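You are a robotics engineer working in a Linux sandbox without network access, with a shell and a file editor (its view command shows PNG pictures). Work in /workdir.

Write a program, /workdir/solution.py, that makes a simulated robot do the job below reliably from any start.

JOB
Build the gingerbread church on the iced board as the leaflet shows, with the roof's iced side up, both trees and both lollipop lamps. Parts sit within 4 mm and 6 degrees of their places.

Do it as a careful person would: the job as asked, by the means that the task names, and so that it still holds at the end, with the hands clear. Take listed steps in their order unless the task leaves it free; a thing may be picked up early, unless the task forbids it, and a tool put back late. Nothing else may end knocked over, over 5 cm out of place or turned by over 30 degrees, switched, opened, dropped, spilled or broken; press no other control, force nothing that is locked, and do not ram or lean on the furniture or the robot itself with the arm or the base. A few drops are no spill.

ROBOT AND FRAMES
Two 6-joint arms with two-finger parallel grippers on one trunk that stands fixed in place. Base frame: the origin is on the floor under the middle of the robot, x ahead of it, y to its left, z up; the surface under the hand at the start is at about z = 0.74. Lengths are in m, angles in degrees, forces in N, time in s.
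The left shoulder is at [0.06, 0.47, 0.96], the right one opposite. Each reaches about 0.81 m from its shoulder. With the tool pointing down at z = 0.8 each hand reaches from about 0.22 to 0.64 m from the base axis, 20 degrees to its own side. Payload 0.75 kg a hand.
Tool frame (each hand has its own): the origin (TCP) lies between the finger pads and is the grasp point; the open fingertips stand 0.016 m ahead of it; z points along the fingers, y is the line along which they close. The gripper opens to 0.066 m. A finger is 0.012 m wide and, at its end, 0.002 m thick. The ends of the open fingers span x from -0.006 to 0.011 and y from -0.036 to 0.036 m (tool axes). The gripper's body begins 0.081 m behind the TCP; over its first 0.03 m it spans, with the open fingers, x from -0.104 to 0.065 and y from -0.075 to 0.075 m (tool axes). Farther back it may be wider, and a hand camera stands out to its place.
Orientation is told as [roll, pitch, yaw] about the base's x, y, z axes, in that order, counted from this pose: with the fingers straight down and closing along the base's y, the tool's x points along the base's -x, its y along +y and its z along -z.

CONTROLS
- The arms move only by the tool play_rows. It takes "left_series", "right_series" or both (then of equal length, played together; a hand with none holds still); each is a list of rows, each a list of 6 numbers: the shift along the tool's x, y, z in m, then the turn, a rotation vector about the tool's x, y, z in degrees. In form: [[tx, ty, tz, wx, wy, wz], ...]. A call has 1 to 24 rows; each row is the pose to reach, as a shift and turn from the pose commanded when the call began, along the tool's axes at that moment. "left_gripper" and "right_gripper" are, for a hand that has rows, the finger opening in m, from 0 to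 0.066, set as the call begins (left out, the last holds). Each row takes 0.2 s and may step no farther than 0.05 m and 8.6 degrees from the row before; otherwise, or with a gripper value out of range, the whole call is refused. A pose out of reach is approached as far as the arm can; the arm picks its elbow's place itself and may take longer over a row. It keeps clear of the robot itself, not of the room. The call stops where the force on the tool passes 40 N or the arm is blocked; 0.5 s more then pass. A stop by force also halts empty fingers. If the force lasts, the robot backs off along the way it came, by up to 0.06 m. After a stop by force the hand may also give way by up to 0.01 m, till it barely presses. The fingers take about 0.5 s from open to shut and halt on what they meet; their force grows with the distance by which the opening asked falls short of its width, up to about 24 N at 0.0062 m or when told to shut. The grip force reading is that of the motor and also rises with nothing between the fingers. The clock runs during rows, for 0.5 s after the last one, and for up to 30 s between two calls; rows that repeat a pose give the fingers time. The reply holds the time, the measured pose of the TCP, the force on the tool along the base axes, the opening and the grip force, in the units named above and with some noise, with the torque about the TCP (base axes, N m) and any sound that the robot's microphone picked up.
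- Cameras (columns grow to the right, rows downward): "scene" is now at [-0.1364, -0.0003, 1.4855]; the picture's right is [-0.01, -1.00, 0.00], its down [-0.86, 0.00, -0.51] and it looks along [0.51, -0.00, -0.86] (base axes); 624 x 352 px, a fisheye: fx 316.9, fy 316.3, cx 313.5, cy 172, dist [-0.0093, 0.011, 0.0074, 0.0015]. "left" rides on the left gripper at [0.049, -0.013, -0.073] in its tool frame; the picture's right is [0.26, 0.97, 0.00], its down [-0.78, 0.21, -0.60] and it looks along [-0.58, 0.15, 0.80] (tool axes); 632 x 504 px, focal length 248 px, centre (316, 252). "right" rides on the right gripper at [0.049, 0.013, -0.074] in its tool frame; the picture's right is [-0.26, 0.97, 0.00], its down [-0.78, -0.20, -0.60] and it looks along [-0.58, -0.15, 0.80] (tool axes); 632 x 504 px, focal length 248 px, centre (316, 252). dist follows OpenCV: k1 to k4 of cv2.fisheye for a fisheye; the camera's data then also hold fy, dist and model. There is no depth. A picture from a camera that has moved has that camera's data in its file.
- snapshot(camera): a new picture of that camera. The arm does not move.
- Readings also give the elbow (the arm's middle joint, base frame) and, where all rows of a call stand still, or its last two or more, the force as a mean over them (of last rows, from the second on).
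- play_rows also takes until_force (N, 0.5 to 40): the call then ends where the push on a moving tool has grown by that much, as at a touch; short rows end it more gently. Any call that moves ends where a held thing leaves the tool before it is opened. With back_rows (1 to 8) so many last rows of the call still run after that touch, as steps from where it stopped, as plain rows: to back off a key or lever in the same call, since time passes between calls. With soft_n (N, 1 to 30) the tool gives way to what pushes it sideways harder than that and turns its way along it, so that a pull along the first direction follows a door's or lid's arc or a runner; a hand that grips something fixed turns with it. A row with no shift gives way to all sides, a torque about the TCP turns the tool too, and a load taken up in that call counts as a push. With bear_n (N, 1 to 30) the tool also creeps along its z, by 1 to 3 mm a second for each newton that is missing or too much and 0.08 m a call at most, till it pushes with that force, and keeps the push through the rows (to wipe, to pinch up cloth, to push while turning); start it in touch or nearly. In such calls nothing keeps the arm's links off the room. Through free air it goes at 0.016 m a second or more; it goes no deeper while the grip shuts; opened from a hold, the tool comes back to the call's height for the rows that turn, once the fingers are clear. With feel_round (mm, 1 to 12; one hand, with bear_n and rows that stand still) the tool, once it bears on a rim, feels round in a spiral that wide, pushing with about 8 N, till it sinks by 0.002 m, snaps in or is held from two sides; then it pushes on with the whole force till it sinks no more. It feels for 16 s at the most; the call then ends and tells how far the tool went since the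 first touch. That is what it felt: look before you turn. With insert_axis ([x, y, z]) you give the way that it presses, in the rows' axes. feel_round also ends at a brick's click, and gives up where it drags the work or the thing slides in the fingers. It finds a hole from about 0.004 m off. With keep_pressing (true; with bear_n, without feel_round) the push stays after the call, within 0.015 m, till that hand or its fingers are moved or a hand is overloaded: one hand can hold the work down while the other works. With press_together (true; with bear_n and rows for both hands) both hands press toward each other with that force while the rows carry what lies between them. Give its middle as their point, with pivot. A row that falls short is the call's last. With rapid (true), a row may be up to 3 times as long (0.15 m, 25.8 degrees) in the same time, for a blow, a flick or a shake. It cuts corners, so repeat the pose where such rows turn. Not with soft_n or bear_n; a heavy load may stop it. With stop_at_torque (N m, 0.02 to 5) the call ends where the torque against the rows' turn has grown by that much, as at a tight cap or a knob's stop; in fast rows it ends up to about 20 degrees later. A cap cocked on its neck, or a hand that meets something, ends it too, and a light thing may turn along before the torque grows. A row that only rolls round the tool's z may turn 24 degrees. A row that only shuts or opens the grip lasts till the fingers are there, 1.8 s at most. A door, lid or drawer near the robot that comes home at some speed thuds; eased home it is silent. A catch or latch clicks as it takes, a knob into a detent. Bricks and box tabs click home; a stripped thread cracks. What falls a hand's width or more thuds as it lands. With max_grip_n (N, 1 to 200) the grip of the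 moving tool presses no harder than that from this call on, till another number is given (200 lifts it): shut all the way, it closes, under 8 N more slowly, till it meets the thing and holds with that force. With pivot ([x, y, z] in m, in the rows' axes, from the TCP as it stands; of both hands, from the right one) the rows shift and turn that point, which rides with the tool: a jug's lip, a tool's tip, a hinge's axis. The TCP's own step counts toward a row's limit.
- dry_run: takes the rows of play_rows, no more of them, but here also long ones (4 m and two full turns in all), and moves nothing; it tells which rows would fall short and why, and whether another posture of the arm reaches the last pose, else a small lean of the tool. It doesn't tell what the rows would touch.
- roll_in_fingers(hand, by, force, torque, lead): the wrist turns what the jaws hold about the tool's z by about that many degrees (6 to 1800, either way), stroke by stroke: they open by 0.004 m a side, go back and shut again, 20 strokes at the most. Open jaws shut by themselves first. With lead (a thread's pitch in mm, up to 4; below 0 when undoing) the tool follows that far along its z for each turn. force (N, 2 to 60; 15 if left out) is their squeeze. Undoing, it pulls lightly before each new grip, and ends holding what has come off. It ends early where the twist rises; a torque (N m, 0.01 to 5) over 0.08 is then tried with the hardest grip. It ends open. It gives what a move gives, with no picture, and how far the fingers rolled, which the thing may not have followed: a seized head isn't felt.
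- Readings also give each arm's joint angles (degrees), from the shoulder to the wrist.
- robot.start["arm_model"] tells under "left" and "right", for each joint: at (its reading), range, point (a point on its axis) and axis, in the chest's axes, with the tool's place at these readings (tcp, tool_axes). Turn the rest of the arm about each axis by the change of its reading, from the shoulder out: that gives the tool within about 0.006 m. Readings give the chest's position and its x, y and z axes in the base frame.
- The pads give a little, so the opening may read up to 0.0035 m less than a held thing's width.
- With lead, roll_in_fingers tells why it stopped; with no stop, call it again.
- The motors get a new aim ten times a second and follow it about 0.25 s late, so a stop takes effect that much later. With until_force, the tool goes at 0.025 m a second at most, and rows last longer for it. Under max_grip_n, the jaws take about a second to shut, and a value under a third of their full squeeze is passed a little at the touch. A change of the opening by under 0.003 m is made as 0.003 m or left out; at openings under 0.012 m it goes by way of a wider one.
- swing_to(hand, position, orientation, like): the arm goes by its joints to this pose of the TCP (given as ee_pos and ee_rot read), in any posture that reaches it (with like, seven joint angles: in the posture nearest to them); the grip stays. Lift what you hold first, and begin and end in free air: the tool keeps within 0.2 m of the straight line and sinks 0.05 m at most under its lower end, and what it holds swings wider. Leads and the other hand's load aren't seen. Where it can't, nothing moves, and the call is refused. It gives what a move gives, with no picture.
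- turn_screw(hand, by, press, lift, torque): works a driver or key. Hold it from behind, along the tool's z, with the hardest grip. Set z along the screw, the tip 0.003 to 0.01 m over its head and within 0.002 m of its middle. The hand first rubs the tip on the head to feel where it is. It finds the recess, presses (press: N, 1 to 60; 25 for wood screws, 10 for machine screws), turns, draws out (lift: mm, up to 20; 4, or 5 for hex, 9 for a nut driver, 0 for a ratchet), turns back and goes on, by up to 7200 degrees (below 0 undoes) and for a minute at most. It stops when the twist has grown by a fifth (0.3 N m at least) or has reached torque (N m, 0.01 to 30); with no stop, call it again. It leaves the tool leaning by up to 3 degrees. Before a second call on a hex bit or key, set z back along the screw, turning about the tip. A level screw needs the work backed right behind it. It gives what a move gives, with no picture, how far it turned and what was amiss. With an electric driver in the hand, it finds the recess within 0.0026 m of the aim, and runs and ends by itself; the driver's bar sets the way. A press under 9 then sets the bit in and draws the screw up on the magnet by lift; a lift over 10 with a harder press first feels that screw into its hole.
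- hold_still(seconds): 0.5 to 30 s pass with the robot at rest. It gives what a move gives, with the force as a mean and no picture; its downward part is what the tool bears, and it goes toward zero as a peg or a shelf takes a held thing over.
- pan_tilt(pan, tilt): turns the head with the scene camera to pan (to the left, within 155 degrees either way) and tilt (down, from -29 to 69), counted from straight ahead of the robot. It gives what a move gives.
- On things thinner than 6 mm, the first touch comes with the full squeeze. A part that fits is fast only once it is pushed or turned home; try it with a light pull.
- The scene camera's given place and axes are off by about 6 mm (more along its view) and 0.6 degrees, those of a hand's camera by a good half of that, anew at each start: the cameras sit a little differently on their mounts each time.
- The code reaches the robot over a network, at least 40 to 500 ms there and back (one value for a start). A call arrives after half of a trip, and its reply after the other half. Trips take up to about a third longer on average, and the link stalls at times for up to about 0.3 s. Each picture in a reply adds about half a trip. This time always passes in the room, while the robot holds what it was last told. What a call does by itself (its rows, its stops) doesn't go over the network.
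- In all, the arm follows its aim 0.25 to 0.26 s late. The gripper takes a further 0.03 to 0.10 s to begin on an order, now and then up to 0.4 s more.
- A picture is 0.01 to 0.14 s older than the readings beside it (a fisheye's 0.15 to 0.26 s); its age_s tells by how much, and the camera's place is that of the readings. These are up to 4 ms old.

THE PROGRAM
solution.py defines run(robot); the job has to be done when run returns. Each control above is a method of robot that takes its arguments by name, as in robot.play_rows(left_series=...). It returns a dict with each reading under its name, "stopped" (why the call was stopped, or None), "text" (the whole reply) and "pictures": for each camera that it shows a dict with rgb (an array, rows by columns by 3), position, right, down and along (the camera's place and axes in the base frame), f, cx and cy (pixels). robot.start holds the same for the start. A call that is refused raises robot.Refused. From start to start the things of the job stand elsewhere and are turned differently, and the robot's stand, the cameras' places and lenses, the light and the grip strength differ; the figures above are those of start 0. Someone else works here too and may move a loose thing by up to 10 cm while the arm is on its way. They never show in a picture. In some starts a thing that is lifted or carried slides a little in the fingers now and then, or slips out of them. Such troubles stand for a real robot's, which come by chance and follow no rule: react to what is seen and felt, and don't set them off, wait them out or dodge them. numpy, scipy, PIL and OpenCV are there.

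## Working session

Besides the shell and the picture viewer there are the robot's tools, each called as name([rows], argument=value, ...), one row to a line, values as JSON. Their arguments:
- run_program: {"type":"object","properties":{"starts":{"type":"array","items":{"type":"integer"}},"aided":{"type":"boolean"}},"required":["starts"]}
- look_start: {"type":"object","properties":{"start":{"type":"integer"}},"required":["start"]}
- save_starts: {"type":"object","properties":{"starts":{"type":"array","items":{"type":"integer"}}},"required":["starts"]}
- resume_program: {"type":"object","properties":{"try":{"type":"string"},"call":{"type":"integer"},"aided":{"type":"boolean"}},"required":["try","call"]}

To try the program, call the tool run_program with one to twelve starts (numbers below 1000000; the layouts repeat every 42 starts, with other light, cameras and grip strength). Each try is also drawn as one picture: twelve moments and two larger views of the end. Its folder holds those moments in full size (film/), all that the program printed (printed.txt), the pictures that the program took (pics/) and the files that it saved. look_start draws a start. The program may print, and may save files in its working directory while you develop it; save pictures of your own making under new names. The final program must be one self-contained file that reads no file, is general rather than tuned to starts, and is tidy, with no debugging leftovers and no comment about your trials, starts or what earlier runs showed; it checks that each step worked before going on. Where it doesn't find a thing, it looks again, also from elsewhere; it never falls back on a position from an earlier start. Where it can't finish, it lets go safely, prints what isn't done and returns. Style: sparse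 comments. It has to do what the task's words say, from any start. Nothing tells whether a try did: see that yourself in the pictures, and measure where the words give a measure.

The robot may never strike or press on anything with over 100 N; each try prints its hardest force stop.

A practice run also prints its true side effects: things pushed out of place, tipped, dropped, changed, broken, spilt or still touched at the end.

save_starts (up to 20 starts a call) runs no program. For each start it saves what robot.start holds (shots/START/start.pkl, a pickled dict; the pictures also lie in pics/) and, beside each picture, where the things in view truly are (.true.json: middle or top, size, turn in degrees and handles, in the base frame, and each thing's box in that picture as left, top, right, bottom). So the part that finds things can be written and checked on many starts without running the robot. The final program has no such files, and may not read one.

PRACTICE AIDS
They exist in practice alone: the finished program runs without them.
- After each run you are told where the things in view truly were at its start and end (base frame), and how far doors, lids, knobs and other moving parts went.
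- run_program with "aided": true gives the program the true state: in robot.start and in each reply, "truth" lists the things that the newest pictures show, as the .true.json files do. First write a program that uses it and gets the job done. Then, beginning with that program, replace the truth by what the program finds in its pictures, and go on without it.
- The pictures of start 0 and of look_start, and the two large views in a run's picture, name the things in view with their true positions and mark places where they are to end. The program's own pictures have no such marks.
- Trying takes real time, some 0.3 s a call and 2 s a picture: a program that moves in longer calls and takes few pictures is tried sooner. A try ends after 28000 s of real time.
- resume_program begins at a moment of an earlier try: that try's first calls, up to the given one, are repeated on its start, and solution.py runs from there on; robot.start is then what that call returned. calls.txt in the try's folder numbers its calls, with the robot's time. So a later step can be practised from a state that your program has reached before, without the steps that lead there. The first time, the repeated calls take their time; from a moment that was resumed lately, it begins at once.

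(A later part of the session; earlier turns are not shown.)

```bash
cd /workdir && cat src/i_plan.py; cat dbg.py; cat lg.sh
```

```text
# ---------------------------------------------------------------- grasps and hand-overs

SPINS = [turn('z', a) for a in range(0, 360, 15)]
SYMMETRIES = {'roof panel': [EYE], 'cap': SPINS[::6], 'spire': SPINS, 'lollipop': SPINS,
              'candy cane': SPINS + [S @ turn('x', 180) for S in SPINS]}
# Where round things may be held: height on the axis, width, cost.
BARRELS = {'lollipop': [(58, 17.8, 0), (40, 4.1, 0.8), (28, 4.1, 0.8), (18, 4.1, 1), (9, 4.1, 2)],
           'spire': [(74, 17, 0), (55, 22.5, 0.6), (40, 28.4, 0.6), (25, 34.3, 0.6), (7, 39.2, 0.5)],
           'candy cane': [(z, 11.8, z / 40) for z in (0, 15, 30, 45)]}
# Where plates may be held by their edges: x, z, width.
EDGES = {'gable': [(53.3, 46, 19.3)], 'nave wall': [(64.3, 25, 11.2)], 'lower tree half': [(0, 5, 51.8)],
         'upper tree half': [(0, 5, 51.8)], 'lower tower wall': [(0, 72, 32.6), (28.8, 72, 10.2)],
         'upper tower wall': [(0, 53, 32.6), (28.8, 53, 10.2)], 'cross': [(0, 23.5, 27.6), (0, 10, 8.2), (0, 33, 8.2)]}
PAD = np.array([(x, 0, z) for x in (-1, 3, 7) for z in (-6, -1, 4, 9, 14)]) * MM
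BACK_OFF, ROOM_TO_GRASP, ROOM_TO_LET_GO = 45, 16, 9


def symmetries(kind):
    return np.array(SYMMETRIES.get(kind, SPINS[::12]))


def face_grasps(shape, sides):
    run, pitch = np.arange(-110, 110), min(10, shape.radius / MM / 6)
    for tilt, offset in itertools.product(range(-120, 121, 15), np.arange(-7, 8) * pitch):
        start = moved(EYE, shape.middle) @ turn('y', tilt) @ DOWN @ shift(offset)
        inside = shape.distance(apply(start, np.outer(run, [0, 0, MM]))) < 0
        for depth, side in itertools.product((-6, 3, 12) if inside.any() else (), sides):
            G = start @ shift(z=run[inside.argmax()] + depth) @ side @ shift(-3)
            cover = np.mean(shape.distance(apply(G, PAD)) < 0)
            if cover > 0.45:
                yield G, 6, 6 * (1 - cover) ** 2 + abs(G[0, 3]) / (50 * MM) + abs(tilt) / 150


def edge_grasps(kind):
    for (x, z, width), angle, side in itertools.product(EDGES.get(kind, ()), range(0, 360, 15), (90, -90)):
        for reach in (5, 13.8) if kind == 'cross' else (13.8,) if 45 <= angle % 180 <= 135 else ():
            G = shift(x, 0, z) @ turn('x', angle) @ DOWN @ turn('z', side) @ shift(-3, 0, -reach)
            yield G, width, (0.6 + reach / 15 if kind == 'cross' else 4) + abs(angle % 180 - 90) / 100


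def round_grasps(kind):
    for (height, width, cost), tilt, reach in itertools.product(BARRELS[kind], range(-135, 136, 15), (1, 6, 10, 12.5)):
        yield shift(z=height) @ turn('y', tilt) @ DOWN @ shift(-3, 0, -reach), width, cost + (reach / 11) ** 3 / 2 + abs(tilt) / 150


def cap_grasps():
    for tilt, offset, reach in itertools.product(range(-75, 76, 15), (-20, -10, 0, 10, 20), (8, 12)):
        yield shift(offset, 0, 2.5) @ turn('y', tilt) @ DOWN @ shift(-3, 0, -reach), 58, abs(offset) / 25 + abs(tilt) / 100
    for spin, tilt, side in itertools.product((0, 45), (-20, 0, 20), SPINS[::12]):
        yield turn('z', spin) @ shift(0, 23.3, 9) @ turn('y', tilt) @ DOWN @ side @ shift(-3, 0, -12.5), 6, 2


@functools.cache
def grasps(kind):
    """Tool poses in the part's frame, the widths held, and costs."""
    shape = SHAPES[kind]
    found = (round_grasps(kind) if kind in BARRELS else cap_grasps() if kind == 'cap' else
             [*face_grasps(shape, SPINS[::12] if kind == 'roof panel' else [EYE]), *edge_grasps(kind)])
    found = [(G, width, cost) for G, width, cost in found if shape.clearance(gripper_skin(round(width) + 2), G, 3) > -0.3]
    if kind in BARRELS:
        found = [(G, width, cost) for G, width, cost in found for skin in [gripper_skin(opened(kind, width, ROOM_TO_LET_GO))]
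                 if all(shape.clearance(skin, G @ shift(z=-back), 3) > 2 for back in (10, 20, 30, 40))]
    return [np.array(column) for column in zip(*found)]


def gripper_balls(G, widths):
    """A rough hull of the gripper at each grasp: centres and radii."""
    balls = np.array([(x, e * y, z, r) for x, y, z, r in ((3, 3, 8, 4), (2, 5, -8, 9), (0, 14, -45, 20), (0, 52, -92, 24))
                      for e in (1, -1)] + [(0, 0, -110, 36), (-70, 0, -115, 30), (46, 0, -86, 17), (0, 0, -170, 34)], float)
    centres = balls[:, :3] + widths[:, None, None] / 2 * np.outer(np.r_[[1, -1] * 3, [0] * 6], [0, 1, 0])
    return (centres @ G[:, :3, :3].transpose(0, 2, 1) + G[:, None, :3, 3] / MM).astype(np.float32), balls[:, 3]


def pair_costs(kind, G, widths, H, other_widths):
    """For each grasp G and each grasp H: a cost of holding both at once, and the symmetry that H takes for it."""
    (A, radii), S = gripper_balls(G, widths), symmetries(kind)[::3 if kind in BARRELS else 1]
    room = np.full((len(S), len(G), len(H)), 40, np.float32)
    for s, turned in enumerate(S):
        B = gripper_balls(turned @ H, other_widths)[0]
        for a, b in itertools.product(range(len(radii)), repeat=2):
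            squares = dot(A[:, a], A[:, a])[:, None] + dot(B[:, b], B[:, b]) - 2 * A[:, a] @ B[:, b].T
            np.minimum(room[s], np.sqrt(np.abs(squares)) - radii[a] - radii[b], out=room[s])
    # Fingers that point at each other from left and right suit the two arms best.
    cosine = np.einsum('ai,sbi->sab', G[:, :3, 2], (S[:, None] @ H)[..., :3, 2])
    costs = np.where(room > 7, 3 + 16 / np.maximum(room, 7) + 1.5 * np.abs(cosine + 0.3), np.inf)
    return costs.min(0), S[costs.argmin(0)]


@functools.cache
def all_pair_costs(kind):
    return pair_costs(kind, *grasps(kind)[:2], *grasps(kind)[:2])


def reach_cost(hand, ways):
    """Of a series of tool poses (first axis) that the arm is to pass in straight lines."""
    q, margin = hand.solve(ways)
    margin = np.where(np.abs(q - q[0]).max((0, -1)) < 50 * DEG, margin.min(0), -1)
    return np.where(margin > 2, (np.maximum(22 - margin, 0) / 12) ** 2, np.inf)


def opened(kind, width, room):
    """The opening around a width; a finger that goes into a slot has little room."""
    in_slot = kind.endswith(('wall', 'gable')) and width > 6
    return min(round(width) + (min(room, 5) if in_slot else room), Hand.WIDE)


class Stage:
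    """The ways to hold a part where it is picked up or set down; clearance is checked only on demand."""

    def __init__(self, hands, poses, extras, G, widths, openings, lift, obstacles):
        self.hands, self.poses, self.widths, self.openings, self.obstacles = hands, poses, widths, openings, obstacles
        T = poses[:, None] @ G
        self.ways = np.array([T, T @ shift(z=-15), T @ shift(z=-BACK_OFF), *(shift(z=lift * t) @ T for t in (0.15, 0.5, 1))])
        self.options = np.array([reach_cost(hand, self.ways) + extras for hand in hands])
        self.costs, self.chosen = self.options.min(1), {}

    def check(self, h, g):
        hand, options = self.hands[h], self.options[h, :, g]
        order = np.argsort(options)[:np.isfinite(options).sum()]
        centres, radii = gripper_balls(self.ways[0, order, g], np.full(len(order), self.openings[g]))
        room = self.obstacles.distance(centres.reshape(-1, 3) * MM, 36 * MM).reshape(-1, len(radii)) / MM
        self.costs[h, g], self.chosen[h, g] = np.inf, None
        for s in order[(room > 0.7 * radii).all(1)][:12]:
            least = 7
            for k, q in enumerate(hand.solve(self.ways[:, s, g])[0]):
                skin = hand.skin(q, self.openings[g] if k < 3 else self.widths[g], loaded=False)
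                least = min(least, self.obstacles.clearance(skin, reach=7))
                cost = options[s] + (7 - least) ** 2 / 15
                if least < 0.8 or cost > self.costs[h, g] - 0.2:
                    break
            else:
                self.costs[h, g], self.chosen[h, g] = cost, self.poses[s]

    def settle(self, rest):
        """Checks the cheapest holds, given the cost of the rest of the way, until the best one is sure."""
        while True:
            h, g = np.unravel_index((self.costs + rest).argmin(), self.costs.shape)
            if (self.costs + rest)[h, g] == np.inf:
                return None
            if (h, g) in self.chosen:
                return h, g
            self.check(h, g)


class Planner(Sight):
    """Chooses the chain of grasps that takes a part to its place."""

    def meeting(self, kind, giver, G, width, H, other_width, obstacles):
        """A pose of the part in which the other hand can take it by H."""
        taker = self.other(giver)
        for (A, a), (B, b) in itertools.permutations(((G, width), (H, other_width))):
            holding, coming = Obstacles(gripper(A, a)), gripper_skin(opened(kind, b, ROOM_TO_GRASP))
            if any(holding.clearance(coming, B @ shift(z=-back), 12) < 3.5 + back / 6 for back in (0, 20, BACK_OFF)):
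                return None
        T = np.tile(EYE, (2500, 1, 1))
        T[:, :3, :3] = Rotation.from_quat(self.rng.standard_normal((len(T), 4))).as_matrix()
        T[:, :3, 3] = self.rng.uniform([0.3, -0.12, 0.9], [0.42, 0.12, 1.08], (len(T), 3))
        cost = 6 * T[:, 2, 3] + sum(reach_cost(hand, np.array([T @ K, T @ K @ shift(z=-BACK_OFF)]))
                                    for hand, K in ((giver, G), (taker, H)))
        for k in np.argsort(cost)[:min(25, np.isfinite(cost).sum())]:
            postures = [(hand, hand.solve(T[k] @ np.array([K, K @ shift(z=-BACK_OFF)]))[0]) for hand, K in ((giver, G), (taker, H))]
            skins = [np.concatenate([hand.skin(q, Hand.WIDE, False) for q in qs]) for hand, qs in postures]
            arms = [Obstacles([link for q in qs for link in hand.arm(q)]) for hand, qs in postures]
            if all(o.clearance(skin) > 22 for o, skin in zip([obstacles] * 3 + arms, [placed_skin(SHAPES[kind].skin, T[k])] + skins + skins[::-1])):
                return T[k]
        return None

    def plan(self, part, goal):
        """Returns the holds (hand, grasp, width, the part's pose when taken) and the part's pose relative to its target."""
        kind, holder = part.kind, next((hand for hand in self.hands if hand.held is part), None)
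        G, widths, costs = grasps(kind)
        costs = costs + min(goal.setbacks, 1.5) * np.random.default_rng(goal.setbacks).random(len(costs))
        pairs, turns = all_pair_costs(kind)
        if holder:
            row = pair_costs(kind, inv(part.local)[None], np.array([holder.width]), G, widths)
            G, widths, costs = np.r_[G, [inv(part.local)]], np.r_[widths, holder.width], np.r_[costs, 0]
            pairs, turns = np.pad(np.r_[pairs, row[0]], ((0, 0), (0, 1)), constant_values=np.inf), np.r_[turns, row[1]]
        obstacles, S, target = self.obstacles([part]), symmetries(kind), goal.target(self.board)
        releases = np.array([R @ turned for R, _ in goal.releases for turned in S])
        place = Stage(self.hands, target @ releases, np.repeat([c for _, c in goal.releases], len(S))[:, None] + 2 * costs, G,
                      widths, [opened(kind, w, ROOM_TO_LET_GO) for w in widths], goal.hover, obstacles)
        pick = Stage(self.hands, part.pose @ S, 0.7 * costs, G, widths, [opened(kind, w, ROOM_TO_LET_GO) for w in widths], 40,
                     obstacles)
        if holder:
            first = self.hands.index(holder), len(G) - 1
            pick.costs[:] = np.inf
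            pick.costs[first], pick.chosen[first] = 0, part.pose
        pairs, meetings = np.array([pairs + 0.7 * costs] * 2, np.float32), {}
        for _ in range(150):
            chain = cheapest_chain(pick, pairs, place)
            if not chain:
                break
            steps = [(h, a, b) for (h, a), (_, b) in zip(chain, chain[1:])]
            for h, a, b in set(steps) - set(meetings):
                meetings[h, a, b] = self.meeting(kind, self.hands[h], G[a], widths[a], turns[a, b] @ G[b], widths[b], obstacles)
                if meetings[h, a, b] is None:
                    alike = [(norm(G[:, :3, 3] - G[k, :3, 3]) < 11 * MM) & (norm(G[:, :3, :3] - G[k, :3, :3]).max(1) < 0.1)
                             for k in (a, b)]
                    pairs[h] += 0.4 * np.outer(*alike)
                    pairs[h, a, b] = np.inf
            if all(meetings[step] is not None for step in steps):
                (h, g), twist = chain[0], inv(part.pose) @ pick.chosen[chain[0]]
                holds = [(self.hands[h], twist @ G[g], widths[g], part.pose)]
                for h, a, b in steps:
                    at, twist = meetings[h, a, b] @ inv(twist), twist @ turns[a, b]
                    holds.append((self.hands[1 - h], twist @ G[b], widths[b], at))
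                return holds, inv(target) @ place.chosen[chain[-1]] @ inv(twist)
        raise Failed('no way to carry the ' + kind)


def cheapest_chain(pick, pairs, place):
    """The (hand, grasp) pairs from picking to placing, with at most three hand-overs."""
    def spread_out(costs, matrices):
        stages = [costs]
        for _ in range(3):
            stages.append(np.array([(c[c < np.inf, None] + m[c < np.inf]).min(0, initial=np.inf)
                                    for c, m in zip(stages[-1], matrices)])[::-1])
        return np.array(stages)

    while True:
        arrivals = spread_out(pick.costs.astype(np.float32), pairs)
        last = place.settle(arrivals.min(0))
        if not last:
            return None
        chain = [last]
        for before in arrivals[:arrivals[:, last[0], last[1]].argmin()][::-1]:
            h, g = 1 - chain[0][0], chain[0][1]
            chain.insert(0, (h, (before[h] + pairs[h, :, g]).argmin()))
        if chain[0] in pick.chosen:
            return chain
        pick.check(*chain[0])
        pick.settle(spread_out(place.costs.astype(np.float32), pairs[::-1].transpose(0, 2, 1)).min(0))


# ---------------------------------------------------------------- the leaflet

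class Goal:
    """A place on the board. `gates` are the heights (from, to) of the tight passages on the way down to it."""

    def __init__(self, kind, at, gates, supports=(), releases=((EYE, 0),)):
        self.kind, self.at, self.gates, self.supports, self.releases = kind, at, gates, supports, releases
        self.hover, self.part, self.setbacks = gates[0][0] + 12, None, 0
        self.play, self.nudges = (5, 8) if kind == 'lollipop' else (1.5, 3)

    def miss(self):
        """How far the part is from its place, as a share of what is allowed."""
        off, middle = inv(self.at) @ self.part.local, self.part.shape.middle
        degrees = np.arccos(min(off[2, 2], 1)) / DEG if self.kind in BARRELS else apart(off, EYE)[1]
        return max(norm(apply(off, middle) - middle) / (4 * MM), degrees / 6)

    def target(self, board, lift=0):
        """The place, shifted and turned to suit where the supports really stand."""
        rows, offsets = [[0, 0, 2 * MM]], [0]
        for support in self.supports:
            point = apply(inv(support.at), self.at[:3, 3] + [0, 0, lift * MM]) * [1, 0, 1]
            nominal = apply(support.at, point)
            x, y, _ = nominal - self.at[:3, 3]
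            rows += [[1, 0, -y], [0, 1, x]]
            offsets += list(apply(support.part.local, point) - nominal)[:2]
        x, y, yaw = np.linalg.lstsq(np.array(rows), np.array(offsets))[0]
        return board.pose @ pose((turn('z', yaw / DEG) @ self.at)[:3, :3], self.at[:3, 3] + [x, y, 0])


def leaflet():
    across, tower, nave = turn('z', 90), shift(TOWER_U, AXIS_V), shift(NAVE_U, AXIS_V)
    gables = [Goal('gable', shift(u, AXIS_V) @ across, [(11, 0)]) for u in GABLE_U]
    naves = [Goal('nave wall', nave @ shift(y=v), [(78, 62), (44, 27), (27, 0)], gables) for v in (40, -40)]
    lower = [Goal('lower tower wall', tower @ shift(u) @ across, [(11, 0)]) for u in (20, -20)]
    upper = [Goal('upper tower wall', tower @ shift(y=v), [(128, 118), (65, 55), (55, 0)], lower) for v in (20, -20)]
    roof = [Goal('roof panel', nave @ turn('z', a) @ shift(0, -54.3, 57.6) @ turn('x', -45) @ shift(y=-2.93), [(14, 0)], gables,
                 [(shift(0, 2.93, 0.5) @ turn('x', tilt) @ shift(y=-2.93), tilt / 5) for tilt in (1, 5, 9, 12, 15, 18)])
            for a in (180, 0)]
    cap = Goal('cap', tower @ shift(z=124.9), [(9, 0)], lower + upper)
    cane = Goal('candy cane', nave @ shift(z=116.3) @ turn('y', 90), [(12, 0)], gables,
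                [(shift(-rise), rise / 4) for rise in (0, 2, 4, 6)])
    spire = Goal('spire', tower @ shift(z=129.9), [(12, 0)], [cap])
    cross = Goal('cross', tower @ shift(z=210.4), [(15, 0)], [spire])
    trunks = [Goal('lower tree half', shift(u, FRONT_V), [(11, 0)]) for u in TREE_U]
    lamps = [Goal('lollipop', shift(u, FRONT_V), [(12, 0)], releases=[(shift(z=4), 0)]) for u in LAMP_U[::-1]]
    crowns = [Goal('upper tree half', trunk.at @ across, [(65, 55), (37, 21), (21, 0)], [trunk],
                   [(shift(z=rise), rise / 8) for rise in (0, 8, 16)]) for trunk in trunks]
    return [*gables, *naves, *lower, *upper, *roof, cap, cane, spire, cross, *trunks, *crowns, *lamps]
import pickle, time, traceback, base64, zlib, sys
LOG = open('log.txt', 'w')
STOP_AFTER, STATE, SKIP = 99, None, ()
#OPTIONS
np.set_printoptions(suppress=True, linewidth=220, precision=2)


class Tap:
    def __init__(s, robot):
        s.robot, s.start, s.Refused, s.n, s.truth, s.clock, s.t0 = robot, robot.start, robot.Refused, 0, [], 0, time.time()

    def __getattr__(s, name):
        def call(**k):
            s.n += 1
            r = getattr(s.robot, name)(**k)
            s.truth, s.clock = r.get('truth', s.truth) if name == 'snapshot' else s.truth, r.get('clock', s.clock)
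            if r['stopped'] or 'sound' in r or 'out of reach' in r['text']:
                say('!!', name, r['stopped'], r.get('sound'), [l for l in r['text'].split('\n') if not l.startswith(('left_', 'right_', 'chest', 'head', 'clock', 'left joints', 'right joints'))], r['left_ee_pos'], r['right_ee_pos'])
            return r
        return call


def say(*a):
    print('%4d %5.0f %4.0f' % (TAP.n, TAP.clock, time.time() - TAP.t0), *a, file=LOG, flush=True)


def six(T):
    d = logm(T)
    return '[%5.1f %5.1f %5.1f mm %5.1f %5.1f %5.1f deg]' % (*d[3:] / MM, *d[:3] / DEG)


def traced(name, show):
    inner = getattr(Builder, name)

    def outer(s, *a, **k):
        t = time.time()
        try:
            r = inner(s, *a, **k)
        except Failed as e:
            say('FAILED in', name, e)
            raise
        text = show(s, r, *a, **k)
        if text:
            say(name, text, '(%.1fs)' % (time.time() - t) if time.time() - t > 4 else '')
        return r
    setattr(Builder, name, outer)


def show_look(s, picture, hand, *a, **k):
    if picture is None:
        return 'REJECTED %.2f' % s.world.agreement()
    seen = [b for b in s.things if b.seen]
    found = s.world.outlines(picture, hand.camera, seen, 3)
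    im = cv2.resize(np.clip(picture.rgb, 0, 255).astype(np.uint8), None, fx=2, fy=2, interpolation=cv2.INTER_CUBIC)
    for o in found.values():
        for p, w in zip(o.pixels, o.match(np.zeros(len(o.hue)), 0.9)[1]):
            cv2.circle(im, tuple(((p * 2 + .5) * 16).round().astype(int)), 14, (0, 255, 255) if w > .4 else (255, 0, 255), -1, cv2.LINE_AA, 4)
    cv2.imwrite('v%04d.jpg' % TAP.n, im[::-1, ::-1, ::-1], [cv2.IMWRITE_JPEG_QUALITY, 80])
    short = lambda b: ''.join(w[:2] for w in b.kind.split()) + str(s.things.index(b))
    return hand.side[0] + ' ' + ' '.join('%s:%.0f/%d' % (short(b), 100 * b.fit, b.seen) for b in seen)


def true_error(s, b):
    d = [(np.array(t['centre']) - b.middle, t.get('tilt'), t['yaw']) for t in TAP.truth if t['name'].split()[-1] == b.kind.split()[-1]]
    d = min(d, key=lambda x: norm(x[0])) if d else None
    return '%s tilt %s yaw %s' % ((d[0] / MM).round(1), d[1], d[2]) if d and norm(d[0]) < 0.05 else '-'


def checkpoint(s):
    W, ix = s.world, lambda b: None if b is None else s.world.bodies.index(b)
    state = dict(n=TAP.n, P=W.P, bodies=[(ix(b.parent), b.local, b.known) for b in W.bodies], parts=[ix(g.part) for g in ALL_GOALS],
                 hands=[({k: v for k, v in vars(h).items() if isinstance(v, (np.ndarray, int, float))}, ix(h.held), h.joints.q) for h in s.hands],
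                 own={k: v for k, v in vars(s).items() if k in ('gains', 'leaflet_anchor', 'surveyed')},
                 start={**{k: v for k, v in TAP.start.items() if '_ee_' in k}, 'pictures': {c: {**p, 'rgb': p['rgb'].shape} if not isinstance(p['rgb'], tuple) else p for c, p in TAP.start['pictures'].items()}})
    for p in state['start']['pictures'].values():
        p['rgb'] = p['rgb'] if isinstance(p['rgb'], tuple) else p['rgb'].shape
    pickle.dump(state, open('state%04d.pkl' % TAP.n, 'wb'))
    say('checkpoint', TAP.n)


def restore(s, state):
    W = s.world
    W.P, TAP.n = state['P'], state['n']
    for b, (parent, local, known) in zip(W.bodies, state['bodies']):
        b.parent, b.local, b.known = None if parent is None else W.bodies[parent], local, known
    for g, k in zip(ALL_GOALS, state['parts']):
        g.part = None if k is None else W.bodies[k]
    for h, (values, held, q) in zip(s.hands, state['hands']):
        vars(h).update({k: v for k, v in values.items() if np.shape(v) == np.shape(getattr(h, k))})
        h.held, h.joints.q = None if held is None else W.bodies[held], q
    vars(s).update(state['own'])


def show_line(s, ok, hand, T, *a, **k):
    e = pose((hand.tool.pose @ inv(T))[:3, :3], (hand.tool.pose - T)[:3, 3])
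    extra = ''
    if hand.held and getattr(s, 'now', None):
        goal, release = s.now
        want = goal.target(s.board, 0)
        got = hand.held.pose @ inv(release)
        B = s.board.pose
        extra = 'part ' + six(pose(B[:3, :3].T @ got[:3, :3] @ want[:3, :3].T @ B[:3, :3], B[:3, :3].T @ (got - want)[:3, 3]))
    return '%s off %s f %s %s' % (hand.side[0], six(e), np.array(s.reply[hand.side + '_ft_force']), extra)


inner_seat, inner_install = Builder.seat, Builder.install


def seat(s, goal, hand, release, **k):
    s.now = goal, release
    try:
        return inner_seat(s, goal, hand, release, **k)
    finally:
        s.now = None


def install(s, goal):
    k = ALL_GOALS.index(goal)
    if k >= STOP_AFTER:
        raise SystemExit
    checkpoint(s)
    say('=====', k, goal.kind)
    inner_install(s, goal)
    if goal.part:
        say('placed', k, goal.kind, six(inv(goal.at) @ goal.part.local), 'true-est', true_error(s, goal.part))


Builder.seat, Builder.install = seat, install
traced('look', show_look)
traced('line', show_line)
traced('grip', lambda s, r, hand, opening, *a, **k: '%s %s -> %.1f' % (hand.side[0], opening, hand.opening))
traced('hunt', lambda s, r, b, *a, **k: '%s %s %.2f %s %s' % (b.kind, b.middle.round(3) * 1000, b.fit, b.pose[:3, 2], true_error(s, b)) if r else '')
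traced('plan', lambda s, r, part, goal: ' > '.join('%s %s dir %s' % (h.side[0], (G[:3, 3] / MM).round(0), G[:3, 2]) for h, G, w, at in r[0]) + ' release ' + six(r[1]))
traced('take', lambda s, r, hand, part, G, w: '%s %s' % (part.kind, six(inv(G) @ inv(part.local))))
traced('survey', lambda s, r: ' '.join('\n   %s %s %s' % (h.side, h.joints.local / DEG, six(inv(h.mount) @ h.camera.local)) for h in s.hands) + ' '.join('\n   %s %s %s' % (b.kind, b.known, b.middle.round(4) * 1000) for b in [s.board] + s.parts[-4:]))
traced('confirm', lambda s, r, b, *a, **k: '%s %s true-est %s' % (b.kind, r, true_error(s, b)))
traced('straighten', lambda s, r, g: '%s %s' % (g.kind, six(inv(g.at) @ g.part.local)))
traced('anchor', lambda s, r, h, q: '%s adrift %s off %s' % (h.side, h.adrift, (h.joints.q - q) / DEG))
traced('inspect', lambda s, r: 'done')
traced('seat', lambda s, r, *a, **k: '')
traced('lose', lambda s, r, b: b.kind)
traced('search', lambda s, r, b: b.kind)
traced('measure_held', lambda s, r, hand, *a, **k: '%s in hand %s true-est %s' % (hand.held.kind, six(inv(hand.held.local)), true_error(s, hand.held)))
traced('carry', lambda s, r, *a: '')
traced('close_on', lambda s, r, *a: '')
traced('uncertainty', lambda s, r, e: '%.2f' % r)
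traced('draw_board_near', lambda s, r: '%s %.1f' % (s.board.pose[:3, 3] * 1000, heading(s.board.pose)))


inner_follow, MOVES = Motion.follow, []


def follow(s, hand, path, *a, **k):
    q0 = hand.joints.q.copy()
    inner_follow(s, hand, path, *a, **k)
    MOVES.append((TAP.n, hand.side, q0, np.array(path) - hand.joints.local, hand.command.copy(), hand.joints.q.copy(), hand.held and hand.held.kind))


Motion.follow = follow


def run(robot):
    global TAP, ALL_GOALS
    TAP = Tap(robot)
    state = STATE and pickle.loads(zlib.decompress(base64.b64decode(STATE)))
    if state:
        TAP.start = {**state['start'], 'pictures': {c: {**p, 'rgb': np.zeros(p['rgb'], np.uint8)} for c, p in state['start']['pictures'].items()}}
    builder = Builder(TAP)
    ALL_GOALS = list(builder.goals)
    builder.goals = [g for k, g in enumerate(ALL_GOALS) if k not in SKIP]
    try:
        if state:
            restore(builder, state)
            builder.survey = builder.draw_board_near = lambda: None
        try:
            builder.build()
        except Failed as e:
            print('Giving up:', e)
        builder.finish()
        for k, g in enumerate(ALL_GOALS):
            if g.part:
                say('final', k, g.kind, six(inv(g.at) @ g.part.local), 'miss %.2f' % g.miss())
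        if TAP.truth:
            for name in ('scene', 'left', 'right'):
                TAP.snapshot(camera=name)
                say('truth', name, TAP.truth)
    except SystemExit:
        pass
    except Exception:
        say(traceback.format_exc())
        print(traceback.format_exc()[-600:])
    pickle.dump(MOVES, open('moves.pkl', 'wb'))
    say('end', [h.joints.local / DEG for h in builder.hands])
    print('calls', TAP.n, 'real %.0f s' % (time.time() - TAP.t0), 'cpu %.0f' % time.process_time())
#!/bin/bash
# lg.sh RUN from to : compact log; K=regex of bodies to keep in look lines
awk -v a=${2:-0} -v b=${3:-99999} '$1>=a && $1<=b' runs/$1*/log.txt | grep -v uncertainty | sed -E 's/ +/ /g; s/^ ?([0-9]+) [0-9]+ [0-9]+/\1/; s/\[ /[/g' | python3 -c "
import sys,re,os
K=os.environ.get('K')
for l in sys.stdin:
    l=l.rstrip()
    if K and ' look ' in l: l=' '.join(w for w in l.split() if ':' not in w or re.match(K,w))
    l=re.sub(r'(-?\d+\.\d) (-?\d+\.\d) (-?\d+\.\d) deg\] f',r'] f',l).replace(' mm ]',']')
    print(l[:int(os.environ.get('W',150))])"
```

```bash
cd /workdir && K='bo|lotowa|uptowa' W=170 ./lg.sh 032_start1 185 275 2>/dev/null | head -120; ls runs | tail -9
```

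```text
185 line r off [-0.5 -0.2 -1.2] f [-3.2 -3.8 1.8]
186 line r off [-0.9 -0.4 -0.1] f [-4.4 -4.2 2.5]
187 grip r 0 -> 4.6
187 take lower tower wall [-0.6 0.0 0.6 mm -0.0 0.0 -0.0 deg] (8.1s)
188 line r off [0.1 0.9 0.3] f [2.8 3.5 -4. ]
188 plan r [-27. -0. 56.] dir [0.71 0. -0.71] > l [0. -0. 113.] dir [-0.26 0. -0.97] release [0.0 0.0 0.0 mm 0.0 0.0 -180.0 deg]
192 look l bo0:50/354 lotowa10:79/178 lotowa11:77/348
192 measure_held lower tower wall in hand [-26.8 0.0 55.2 mm 166.2 0.1 68.4 deg] true-est [5.7 0.1 0. ] tilt 51 yaw 137.0 (4.5s)
195 look l lotowa11:66/257
196 grip l 22 -> 21.1
197 line l off [0.0 0.6 0.2] f [-0.8 1.1 2. ]
198 line l off [0.1 -0.1 -1.9] f [-0.1 2.1 1.9]
199 grip l 0 -> 3.6
199 take lower tower wall [1.4 0.0 1.8 mm 0.0 -0.3 0.0 deg] (13.5s)
201 grip r 22 -> 21.5
202 line r off [1.0 -0.1 -0.2] f [4.3 4.1 -1.4]
203 plan l [1. -0. 111.] dir [-0.26 0. -0.96] release [0.0 0.0 0.0 mm -0.0 -0.0 180.0 deg]
206 look l bo0:43/139 lotowa10:64/299 lotowa11:64/213
209 look r bo0:48/325 lotowa10:67/379 lotowa11:61/279
213 look r bo0:45/300 lotowa10:68/293 lotowa11:58/264
213 measure_held lower tower wall in hand [0.9 0.2 111.0 mm -177.9 1.2 22.4 deg] true-est [5.4 -0.8 1.1] tilt 0 yaw -179.0 (22.7s)
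214 line l off [0.5 0.5 0.0] f [0.6 -1.8 2. ] part [-0.3 0.6 11.0 mm 0.0 -0.1 0.3 deg]
215 line l off [0.3 -0.2 1.5] f [1.2 -0.7 3.8] part [0.5 0.6 -0.5 mm 0.2 -0.2 0.0 deg]
217 grip l 15 -> 14.5
218 line l off [-0.1 0.8 -0.6] f [0.5 0. -3.9]
219 look r bo0:47/271 lotowa10:73/294 lotowa11:69/276
220 look l bo0:44/143 lotowa10:62/274 lotowa11:64/198
220 placed 5 lower tower wall [0.7 0.1 -0.2 mm 0.7 -1.0 -0.1 deg] true-est [6.3 -0.4 -0.4] tilt 0 yaw 180.0
223 checkpoint 223
223 ===== 6 upper tower wall
223 plan r [-29. -0. 106.] dir [0.87 -0. -0.5 ] > l [-2. -0. 121.] dir [-0.26 0. -0.97] release [0.0 0.0 0.0 mm -0.0 0.0 180.0 deg]
226 look r uptowa12:65/219 uptowa13:74/285
227 grip r 22 -> 22.1
228 line r off [-0.3 -1.2 -1.0] f [-3.8 -2.3 2.5]
229 line r off [0.4 -1.1 -0.4] f [-3.7 -2.1 2.3]
230 grip r 0 -> 4.3
230 take upper tower wall [-0.3 -0.0 1.6 mm -0.0 0.0 -0.0 deg] (7.7s)
231 line r off [-0.6 -0.5 -1.8] f [-0.3 0.2 -3.7]
231 plan r [-28. -0. 105.] dir [0.87 0. -0.5 ] > l [-2. -0. 121.] dir [-0.26 0. -0.97] release [0.0 0.0 0.0 mm -0.0 0.0 180.0 deg]
235 look l uptowa12:56/356
235 measure_held upper tower wall in hand [-29.8 0.1 104.3 mm 0.0 119.2 0.6 deg] true-est [5. 0.1 -0.2] tilt 40 yaw 3.0 (6.1s)
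238 look l bo0:39/338 lotowa10:82/24 uptowa12:69/107
239 grip l 22 -> 23.8
240 line l off [0.9 -0.4 -0.6] f [-4. 5.9 -1.8]
241 line l off [-1.3 -0.5 0.1] f [-3.9 6. -1. ]
242 grip l 0 -> 3.3
242 take upper tower wall [1.1 -0.0 -0.1 mm -0.0 -0.0 -0.0 deg] (9.3s)
244 grip r 22 -> 22.4
245 line r off [0.6 0.1 -0.3] f [0.6 -5.3 1.3]
247 plan l [-3. -0. 121.] dir [-0.26 0. -0.97] release [0.0 0.0 0.0 mm -0.0 -0.0 180.0 deg]
249 look l bo0:52/322 lotowa10:74/50 uptowa12:74/39
251 look r bo0:45/67 lotowa10:73/309 lotowa11:80/145 uptowa12:74/273
253 look r bo0:40/104 lotowa10:73/315 lotowa11:80/172 uptowa12:71/351
253 measure_held upper tower wall in hand [-4.6 0.4 121.4 mm 1.4 -164.7 -0.1 deg] true-est [6.1 -1.4 0.8] tilt 1 yaw 91.0 (14.1s)
254 line l off [-0.2 -0.9 -0.4] f [1.8 -0.5 1.4] part [1.4 -1.6 127.6 mm -0.2 0.0 1.7 deg]
255 line l off [-0.2 0.3 -0.2] f [0.5 -1. 2.5] part [0.2 -1.3 115.8 mm -0.1 0.0 1.7 deg]
256 line l off [-0.2 -0.9 -0.9] f [0.3 -0.9 2.4] part [1.3 -0.7 64.1 mm -0.0 -0.0 0.8 deg]
257 line l off [1.6 -2.4 6.1] f [-0.6 -1.6 7.2] part [4.4 2.2 59.0 mm 0.5 -0.8 0.9 deg]
258 line l off [-0.5 0.1 -1.6] f [1.6 -0.3 -3.5] part [0.2 -1.2 63.4 mm -0.1 -0.0 0.8 deg]
259 look l bo0:59/261 lotowa10:69/89 uptowa12:47/35
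263 look r bo0:44/339 lotowa10:22/172 lotowa11:9/211 uptowa12:74/176 (29.8s)
265 look r bo0:49/231 lotowa10:26/175 lotowa11:17/120 uptowa12:70/214 (5.6s)
267 look r bo0:46/116 lotowa10:25/226 lotowa11:13/116 uptowa12:62/272 (5.5s)
267 FAILED in measure_held things do not look as expected around the held upper tower wall
268 line l off [-1.3 0.7 -1.8] f [0.2 -0.5 -3.6] part [3.3 0.0 138.2 mm 0.7 -0.3 0.2 deg] (4.3s)
268 FAILED in seat things do not look as expected around the held upper tower wall
273 look r bo0:56/235 lotowa10:12/236 lotowa11:16/109
273 confirm gable True true-est [6.5 -2.2 1. ] tilt 3 yaw 0.0 (9.3s)
275 look r bo0:49/144 lotowa10:11/343 lotowa11:10/251
186 look r bo0:8/362 lotowa10:79/93 lotowa11:81/20 (10.8s)
188 look r bo0:12/275 (5.8s)
188 FAILED in measure_held things do not look as expected around the held gable
188 FAILED in carry things do not look as expected around the held gable
193 look r bo0:58/462 lotowa10:86/22
193 confirm board True true-est [-10.7 7.2 -1. ] tilt 0 yaw -88.0 (4.5s)
195 look r bo0:50/431 lotowa11:68/205 (8.5s)
198 look r bo0:63/265 (6.0s)
200 look r bo0:60/276 (22.5s)
200 confirm gable False true-est - (69.3s)
200 lose gable
200 checkpoint 200
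200 ===== 0 gable
201 plan l [-13. 3. 107.] dir [0.85 0.11 -0.52] > r [25. -0. 57.] dir [-0.71 0. -0.71] release [0.0 0.0 0.0 mm 0.0 -0.0 -180.0 deg]
204 look r (4.0s)
206 look r (5.6s)
208 look r bo0:64/24 (5.2s)
208 FAILED in measure_held things do not look as expected around the held gable
208 FAILED in carry things do not look as expected around the held gable
212 look r bo0:64/16
215 look r bo0:64/231
215 confirm nave wall True true-est [-17.6 13.4 -0.3] tilt 0 yaw 0.0 (14.4s)
217 look r (5.4s)
220 look r
222 look r bo0:48/317
222 confirm nave wall True true-est [-19.6 13.7 0.3] tilt 0 yaw 0.0 (23.6s)
224 look r
224 confirm roof panel True true-est [-19.5 2.9 4. ] tilt 0 yaw 0.0 (5.3s)
226 look r bo0:65/127
228 look r bo0:53/69
228 confirm candy cane True true-est - (10.1s)
230 look r
233 look r
235 look r
235 confirm lollipop True true-est [-20.1 8.8 0.3] tilt 90 yaw -55.0 (20.9s)
235 checkpoint 235
235 ===== 0 gable
237 plan l [-13. 3. 107.] dir [0.85 0.11 -0.52] > r [26. -0. 67.] dir [-0.5 0. -0.87] release [0.0 0.0 0.0 mm 0.0 -0.0 -180.0 deg]
242 look r bo0:59/234
244 look r bo0:64/136
246 look r bo0:62/359 (7.6s)
246 measure_held gable in hand [-4.4 0.0 95.0 mm -3.5 120.6 -6.0 deg] true-est [-5.7 7.8 -5.8] tilt 40 yaw -93.0 (28.8s)
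248 plan l [-4. 0. 95.] dir [0.86 -0.05 -0.51] release [0.0 0.0 0.0 mm 0.0 0.0 0.0 deg]
251 look l bo0:6/75 lotowa10:25/308 lotowa11:32/163
253 look r bo0:55/286 (6.4s)
253 measure_held gable in hand [-14.1 8.4 107.3 mm -0.5 120.5 1.6 deg] true-est [-12.3 8.6 0.7] tilt 6 yaw 0.0 (13.9s)
254 plan l [-14. 8. 107.] dir [0.86 0.02 -0.51] release [0.0 0.0 0.0 mm 0.0 -0.0 0.0 deg]
256 look l bo0:6/31 lotowa10:25/310 (5.5s)
258 look r bo0:34/352 (4.9s)
260 look r bo0:40/427 lotowa10:78/69
260 measure_held gable in hand [-14.4 9.5 105.8 mm -1.2 120.4 0.8 deg] true-est [-12.5 8.7 0.7] tilt 1 yaw 1.0 (22.0s)
031_start5
032_start1
032_start11
032_start19
032_start2
032_start27
032_start32
032_start35
032_start5
```

```bash
cd /workdir && sed -i 's#runs/\$1\*/log.txt#runs/$1/log.txt#' lg.sh && cat sh.py && python3 sh.py 032_start1 0.5 2 253 259 263 267
```

```text
import sys,glob
from tools import *
run=glob.glob('runs/%s*'%sys.argv[1])[0];sc=float(sys.argv[2]);n=int(sys.argv[3])
ims=[]
for a in sys.argv[4:]:
    a,*crop=a.split(':')
    f=(glob.glob(f'{run}/v{int(a):04d}.jpg') if a.isdigit() else glob.glob(f'{run}/**/{a}*',recursive=True))[0];im=load(f)
    if '/pics/' in f and 'scene' not in f: im=im[::-1,::-1]
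    if crop: x,y,w,h=map(int,crop[0].split(','));im=im[y:y+h,x:x+w]
    ims.append(label(cv2.resize(np.ascontiguousarray(im),None,fx=sc,fy=sc,interpolation=cv2.INTER_AREA if sc<1 else cv2.INTER_CUBIC),a))
save('tmp/a.png',grid(ims,n))Traceback (most recent call last):
  File "/workdir/sh.py", line 7, in <module>
    f=(glob.glob(f'{run}/v{int(a):04d}.jpg') if a.isdigit() else glob.glob(f'{run}/**/{a}*',recursive=True))[0];im=load(f)
      ~~~~~~~~~~~~~~~~~~~~~~~~~~~~~~~~~~~~~~~~~~~~~~~~~~~~~~~~~~~~~~~~~~~~~~~~~~~~~~~~~~~~~~~~~~~~~~~~~~~~~~^^^
IndexError: list index out of range
```

View /workdir/tmp/a.png

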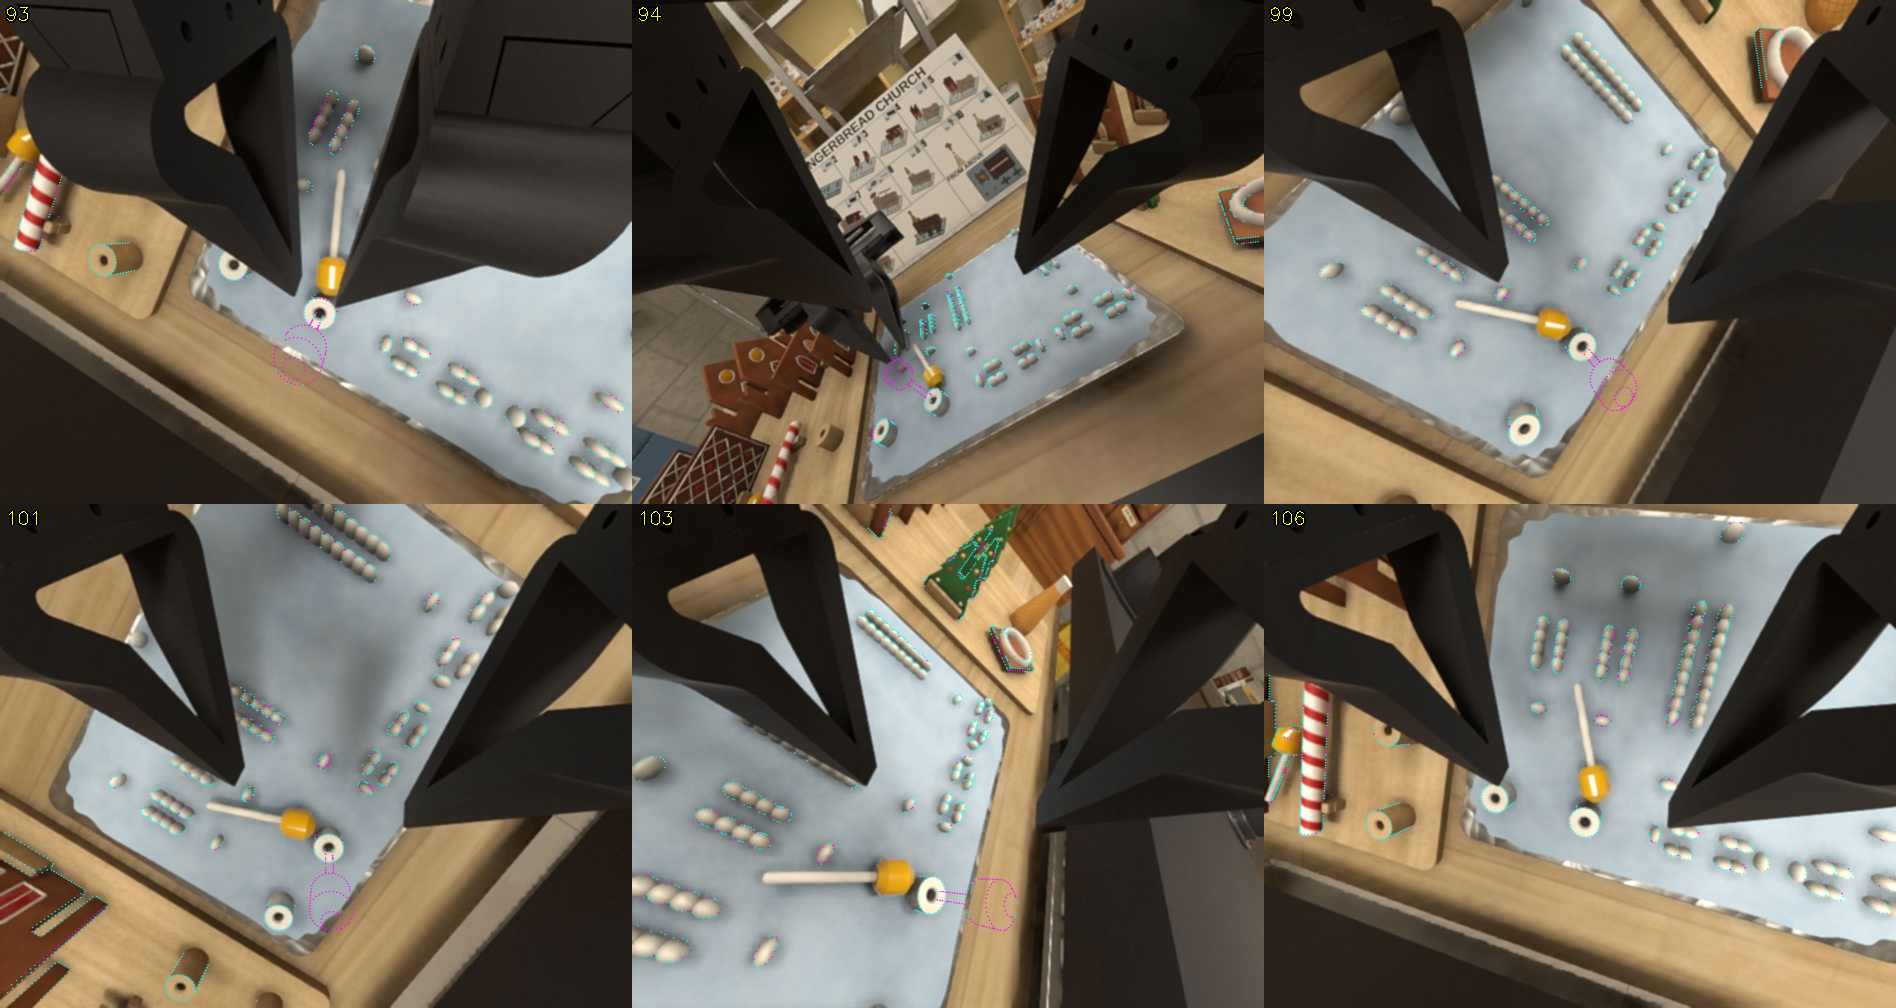

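```bash
cd /workdir && sed -i "s#run=glob.glob('runs/%s\*'%sys.argv\[1\])\[0\]#run=sorted(glob.glob('runs/%s*'%sys.argv[1]))[0]#" sh.py && python3 sh.py 032_start1 0.55 2 253 259 263 267
```

```text
(no output)
```

View /workdir/tmp/a.png

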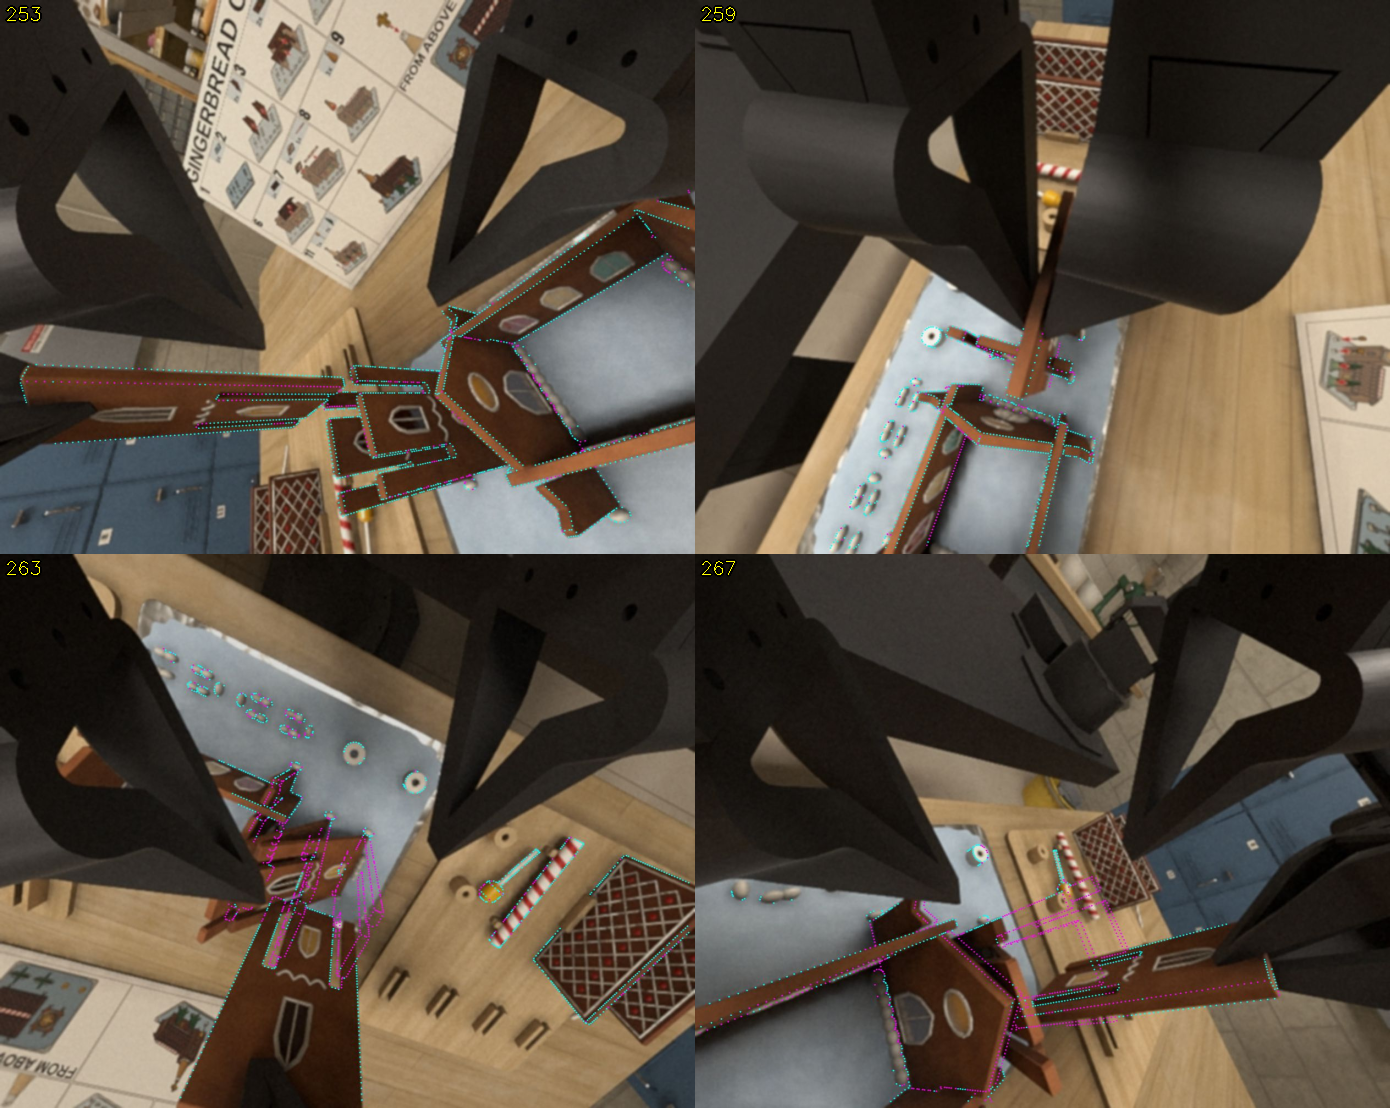

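```bash
cd /workdir && sed -n 254,270p runs/032_start1/calls.txt | cut -c1-220; awk '$1>=256 && $1<=268' runs/032_start1/log.txt | cut -c1-260; K='bo|lotowa|uptowa' W=170 ./lg.sh 032_start35 236 256; ls runs/032_start1/ | grep -v jpg | head -30; ls runs/032_start1/film
```

```text
254 711.0 s play_rows
255 713.2 s play_rows
256 716.6 s play_rows
257 718.9 s play_rows
258 720.9 s play_rows
259 721.3 s snapshot
260 729.2 s play_rows
261 735.1 s play_rows
262 736.8 s play_rows
263 737.2 s snapshot
264 750.3 s play_rows
265 750.6 s snapshot
266 757.7 s play_rows
267 758.1 s snapshot
268 765.1 s play_rows
269 770.9 s play_rows
270 772.5 s play_rows
 256   717  526 line l off [ -0.2  -0.9  -0.9 mm  -0.0   0.0  -0.1 deg] f [ 0.3 -0.9  2.4] part [  1.3  -0.7  64.1 mm  -0.0  -0.0   0.8 deg] 
 257   719  527 line l off [  1.6  -2.4   6.1 mm  -0.8  -0.5   0.2 deg] f [-0.6 -1.6  7.2] part [  4.4   2.2  59.0 mm   0.5  -0.8   0.9 deg] 
 258   721  528 line l off [ -0.5   0.1  -1.6 mm  -0.0   0.1  -0.1 deg] f [ 1.6 -0.3 -3.5] part [  0.2  -1.2  63.4 mm  -0.1  -0.0   0.8 deg] 
 259   721  530 look l bo0:59/261 nawa3:77/88 nawa4:51/145 ga5:76/183 lotowa10:69/89 uptowa12:47/35 
 263   737  576 look r bo0:44/339 nawa3:17/16 nawa4:60/72 ga5:43/106 ropa7:65/191 caca9:59/110 lotowa10:22/172 lotowa11:9/211 uptowa12:74/176 lo21:75/83 (29.8s)
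 265   750  592 look r bo0:49/231 nawa3:75/198 nawa4:56/37 ga5:27/191 ga6:81/102 lotowa10:26/175 lotowa11:17/120 uptowa12:70/214 (5.6s)
 267   758  604 look r bo0:46/116 nawa3:73/30 nawa4:55/133 ga5:33/180 lotowa10:25/226 lotowa11:13/116 uptowa12:62/272 lo21:75/40 (5.5s)
 267   758  604 FAILED in measure_held things do not look as expected around the held upper tower wall
 268   765  608 line l off [ -1.3   0.7  -1.8 mm   0.1   0.2  -0.2 deg] f [ 0.2 -0.5 -3.6] part [  3.3   0.0 138.2 mm   0.7  -0.3   0.2 deg] (4.3s)
 268   765  608 FAILED in seat things do not look as expected around the held upper tower wall
237 look r bo0:65/68 lotowa10:77/269 lotowa11:77/141 uptowa12:73/344
237 measure_held upper tower wall in hand [-1.3 0.3 117.7 mm 1.3 -165.3 1.1 deg] true-est [-3.2 3.7 0.5] tilt 0 yaw -91.0 (10.4s)
238 line l off [0.0 -0.4 0.5] f [-0.1 -0.8 2.3] part [0.4 -0.3 128.5 mm 0.1 0.2 0.7 deg]
239 line l off [0.4 0.1 -0.9] f [-0.2 0.3 1.4] part [-0.3 0.2 115.1 mm 0.1 0.3 0.8 deg]
240 line l off [0.4 -0.4 -0.9] f [-0.2 0.4 0.3] part [0.4 0.0 64.0 mm -0.1 0.1 0.5 deg]
241 line l off [0.7 -0.9 -0.0] f [0.1 -0.8 4.6] part [1.3 0.8 53.0 mm 0.1 -0.1 0.7 deg]
242 line l off [3.5 -6.0 14.6] f [0.1 -2. 18.2] part [8.4 7.0 12.7 mm 1.7 -1.2 -0.5 deg]
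243 line l off [0.1 0.3 -0.7] f [-0.5 0.6 -4.1] part [0.1 0.0 54.3 mm 0.1 -0.1 0.2 deg]
244 look l bo0:62/170 lotowa10:17/96 lotowa11:24/96 uptowa12:7/38
247 look r bo0:49/127 lotowa10:17/271 lotowa11:11/250 uptowa12:51/220
250 look r bo0:54/315 lotowa10:22/229 lotowa11:13/265 uptowa12:80/208 (18.0s)
253 look r bo0:64/78 lotowa10:18/237 lotowa11:9/88 uptowa12:71/240 (31.8s)
253 FAILED in measure_held things do not look as expected around the held upper tower wall
254 line l off [-0.1 -0.6 -0.8] f [0.5 -1.1 -3.5] part [16.4 3.4 140.6 mm 0.6 -6.5 -0.1 deg] (5.1s)
254 FAILED in seat things do not look as expected around the held upper tower wall
calls.txt
film
film.png
log.txt
moves.pkl
pics
printed.txt
solution.py
state0046.pkl
state0069.pkl
state0091.pkl
state0117.pkl
state0142.pkl
state0180.pkl
state0223.pkl
state0285.pkl
state0325.pkl
state0365.pkl
00_0s.png
01_37s.png
02_79s.png
03_134s.png
04_200s.png
05_324s.png
06_463s.png
07_676s.png
08_803s.png
09_1012s.png
10_1203s.png
11_1373s.png
```

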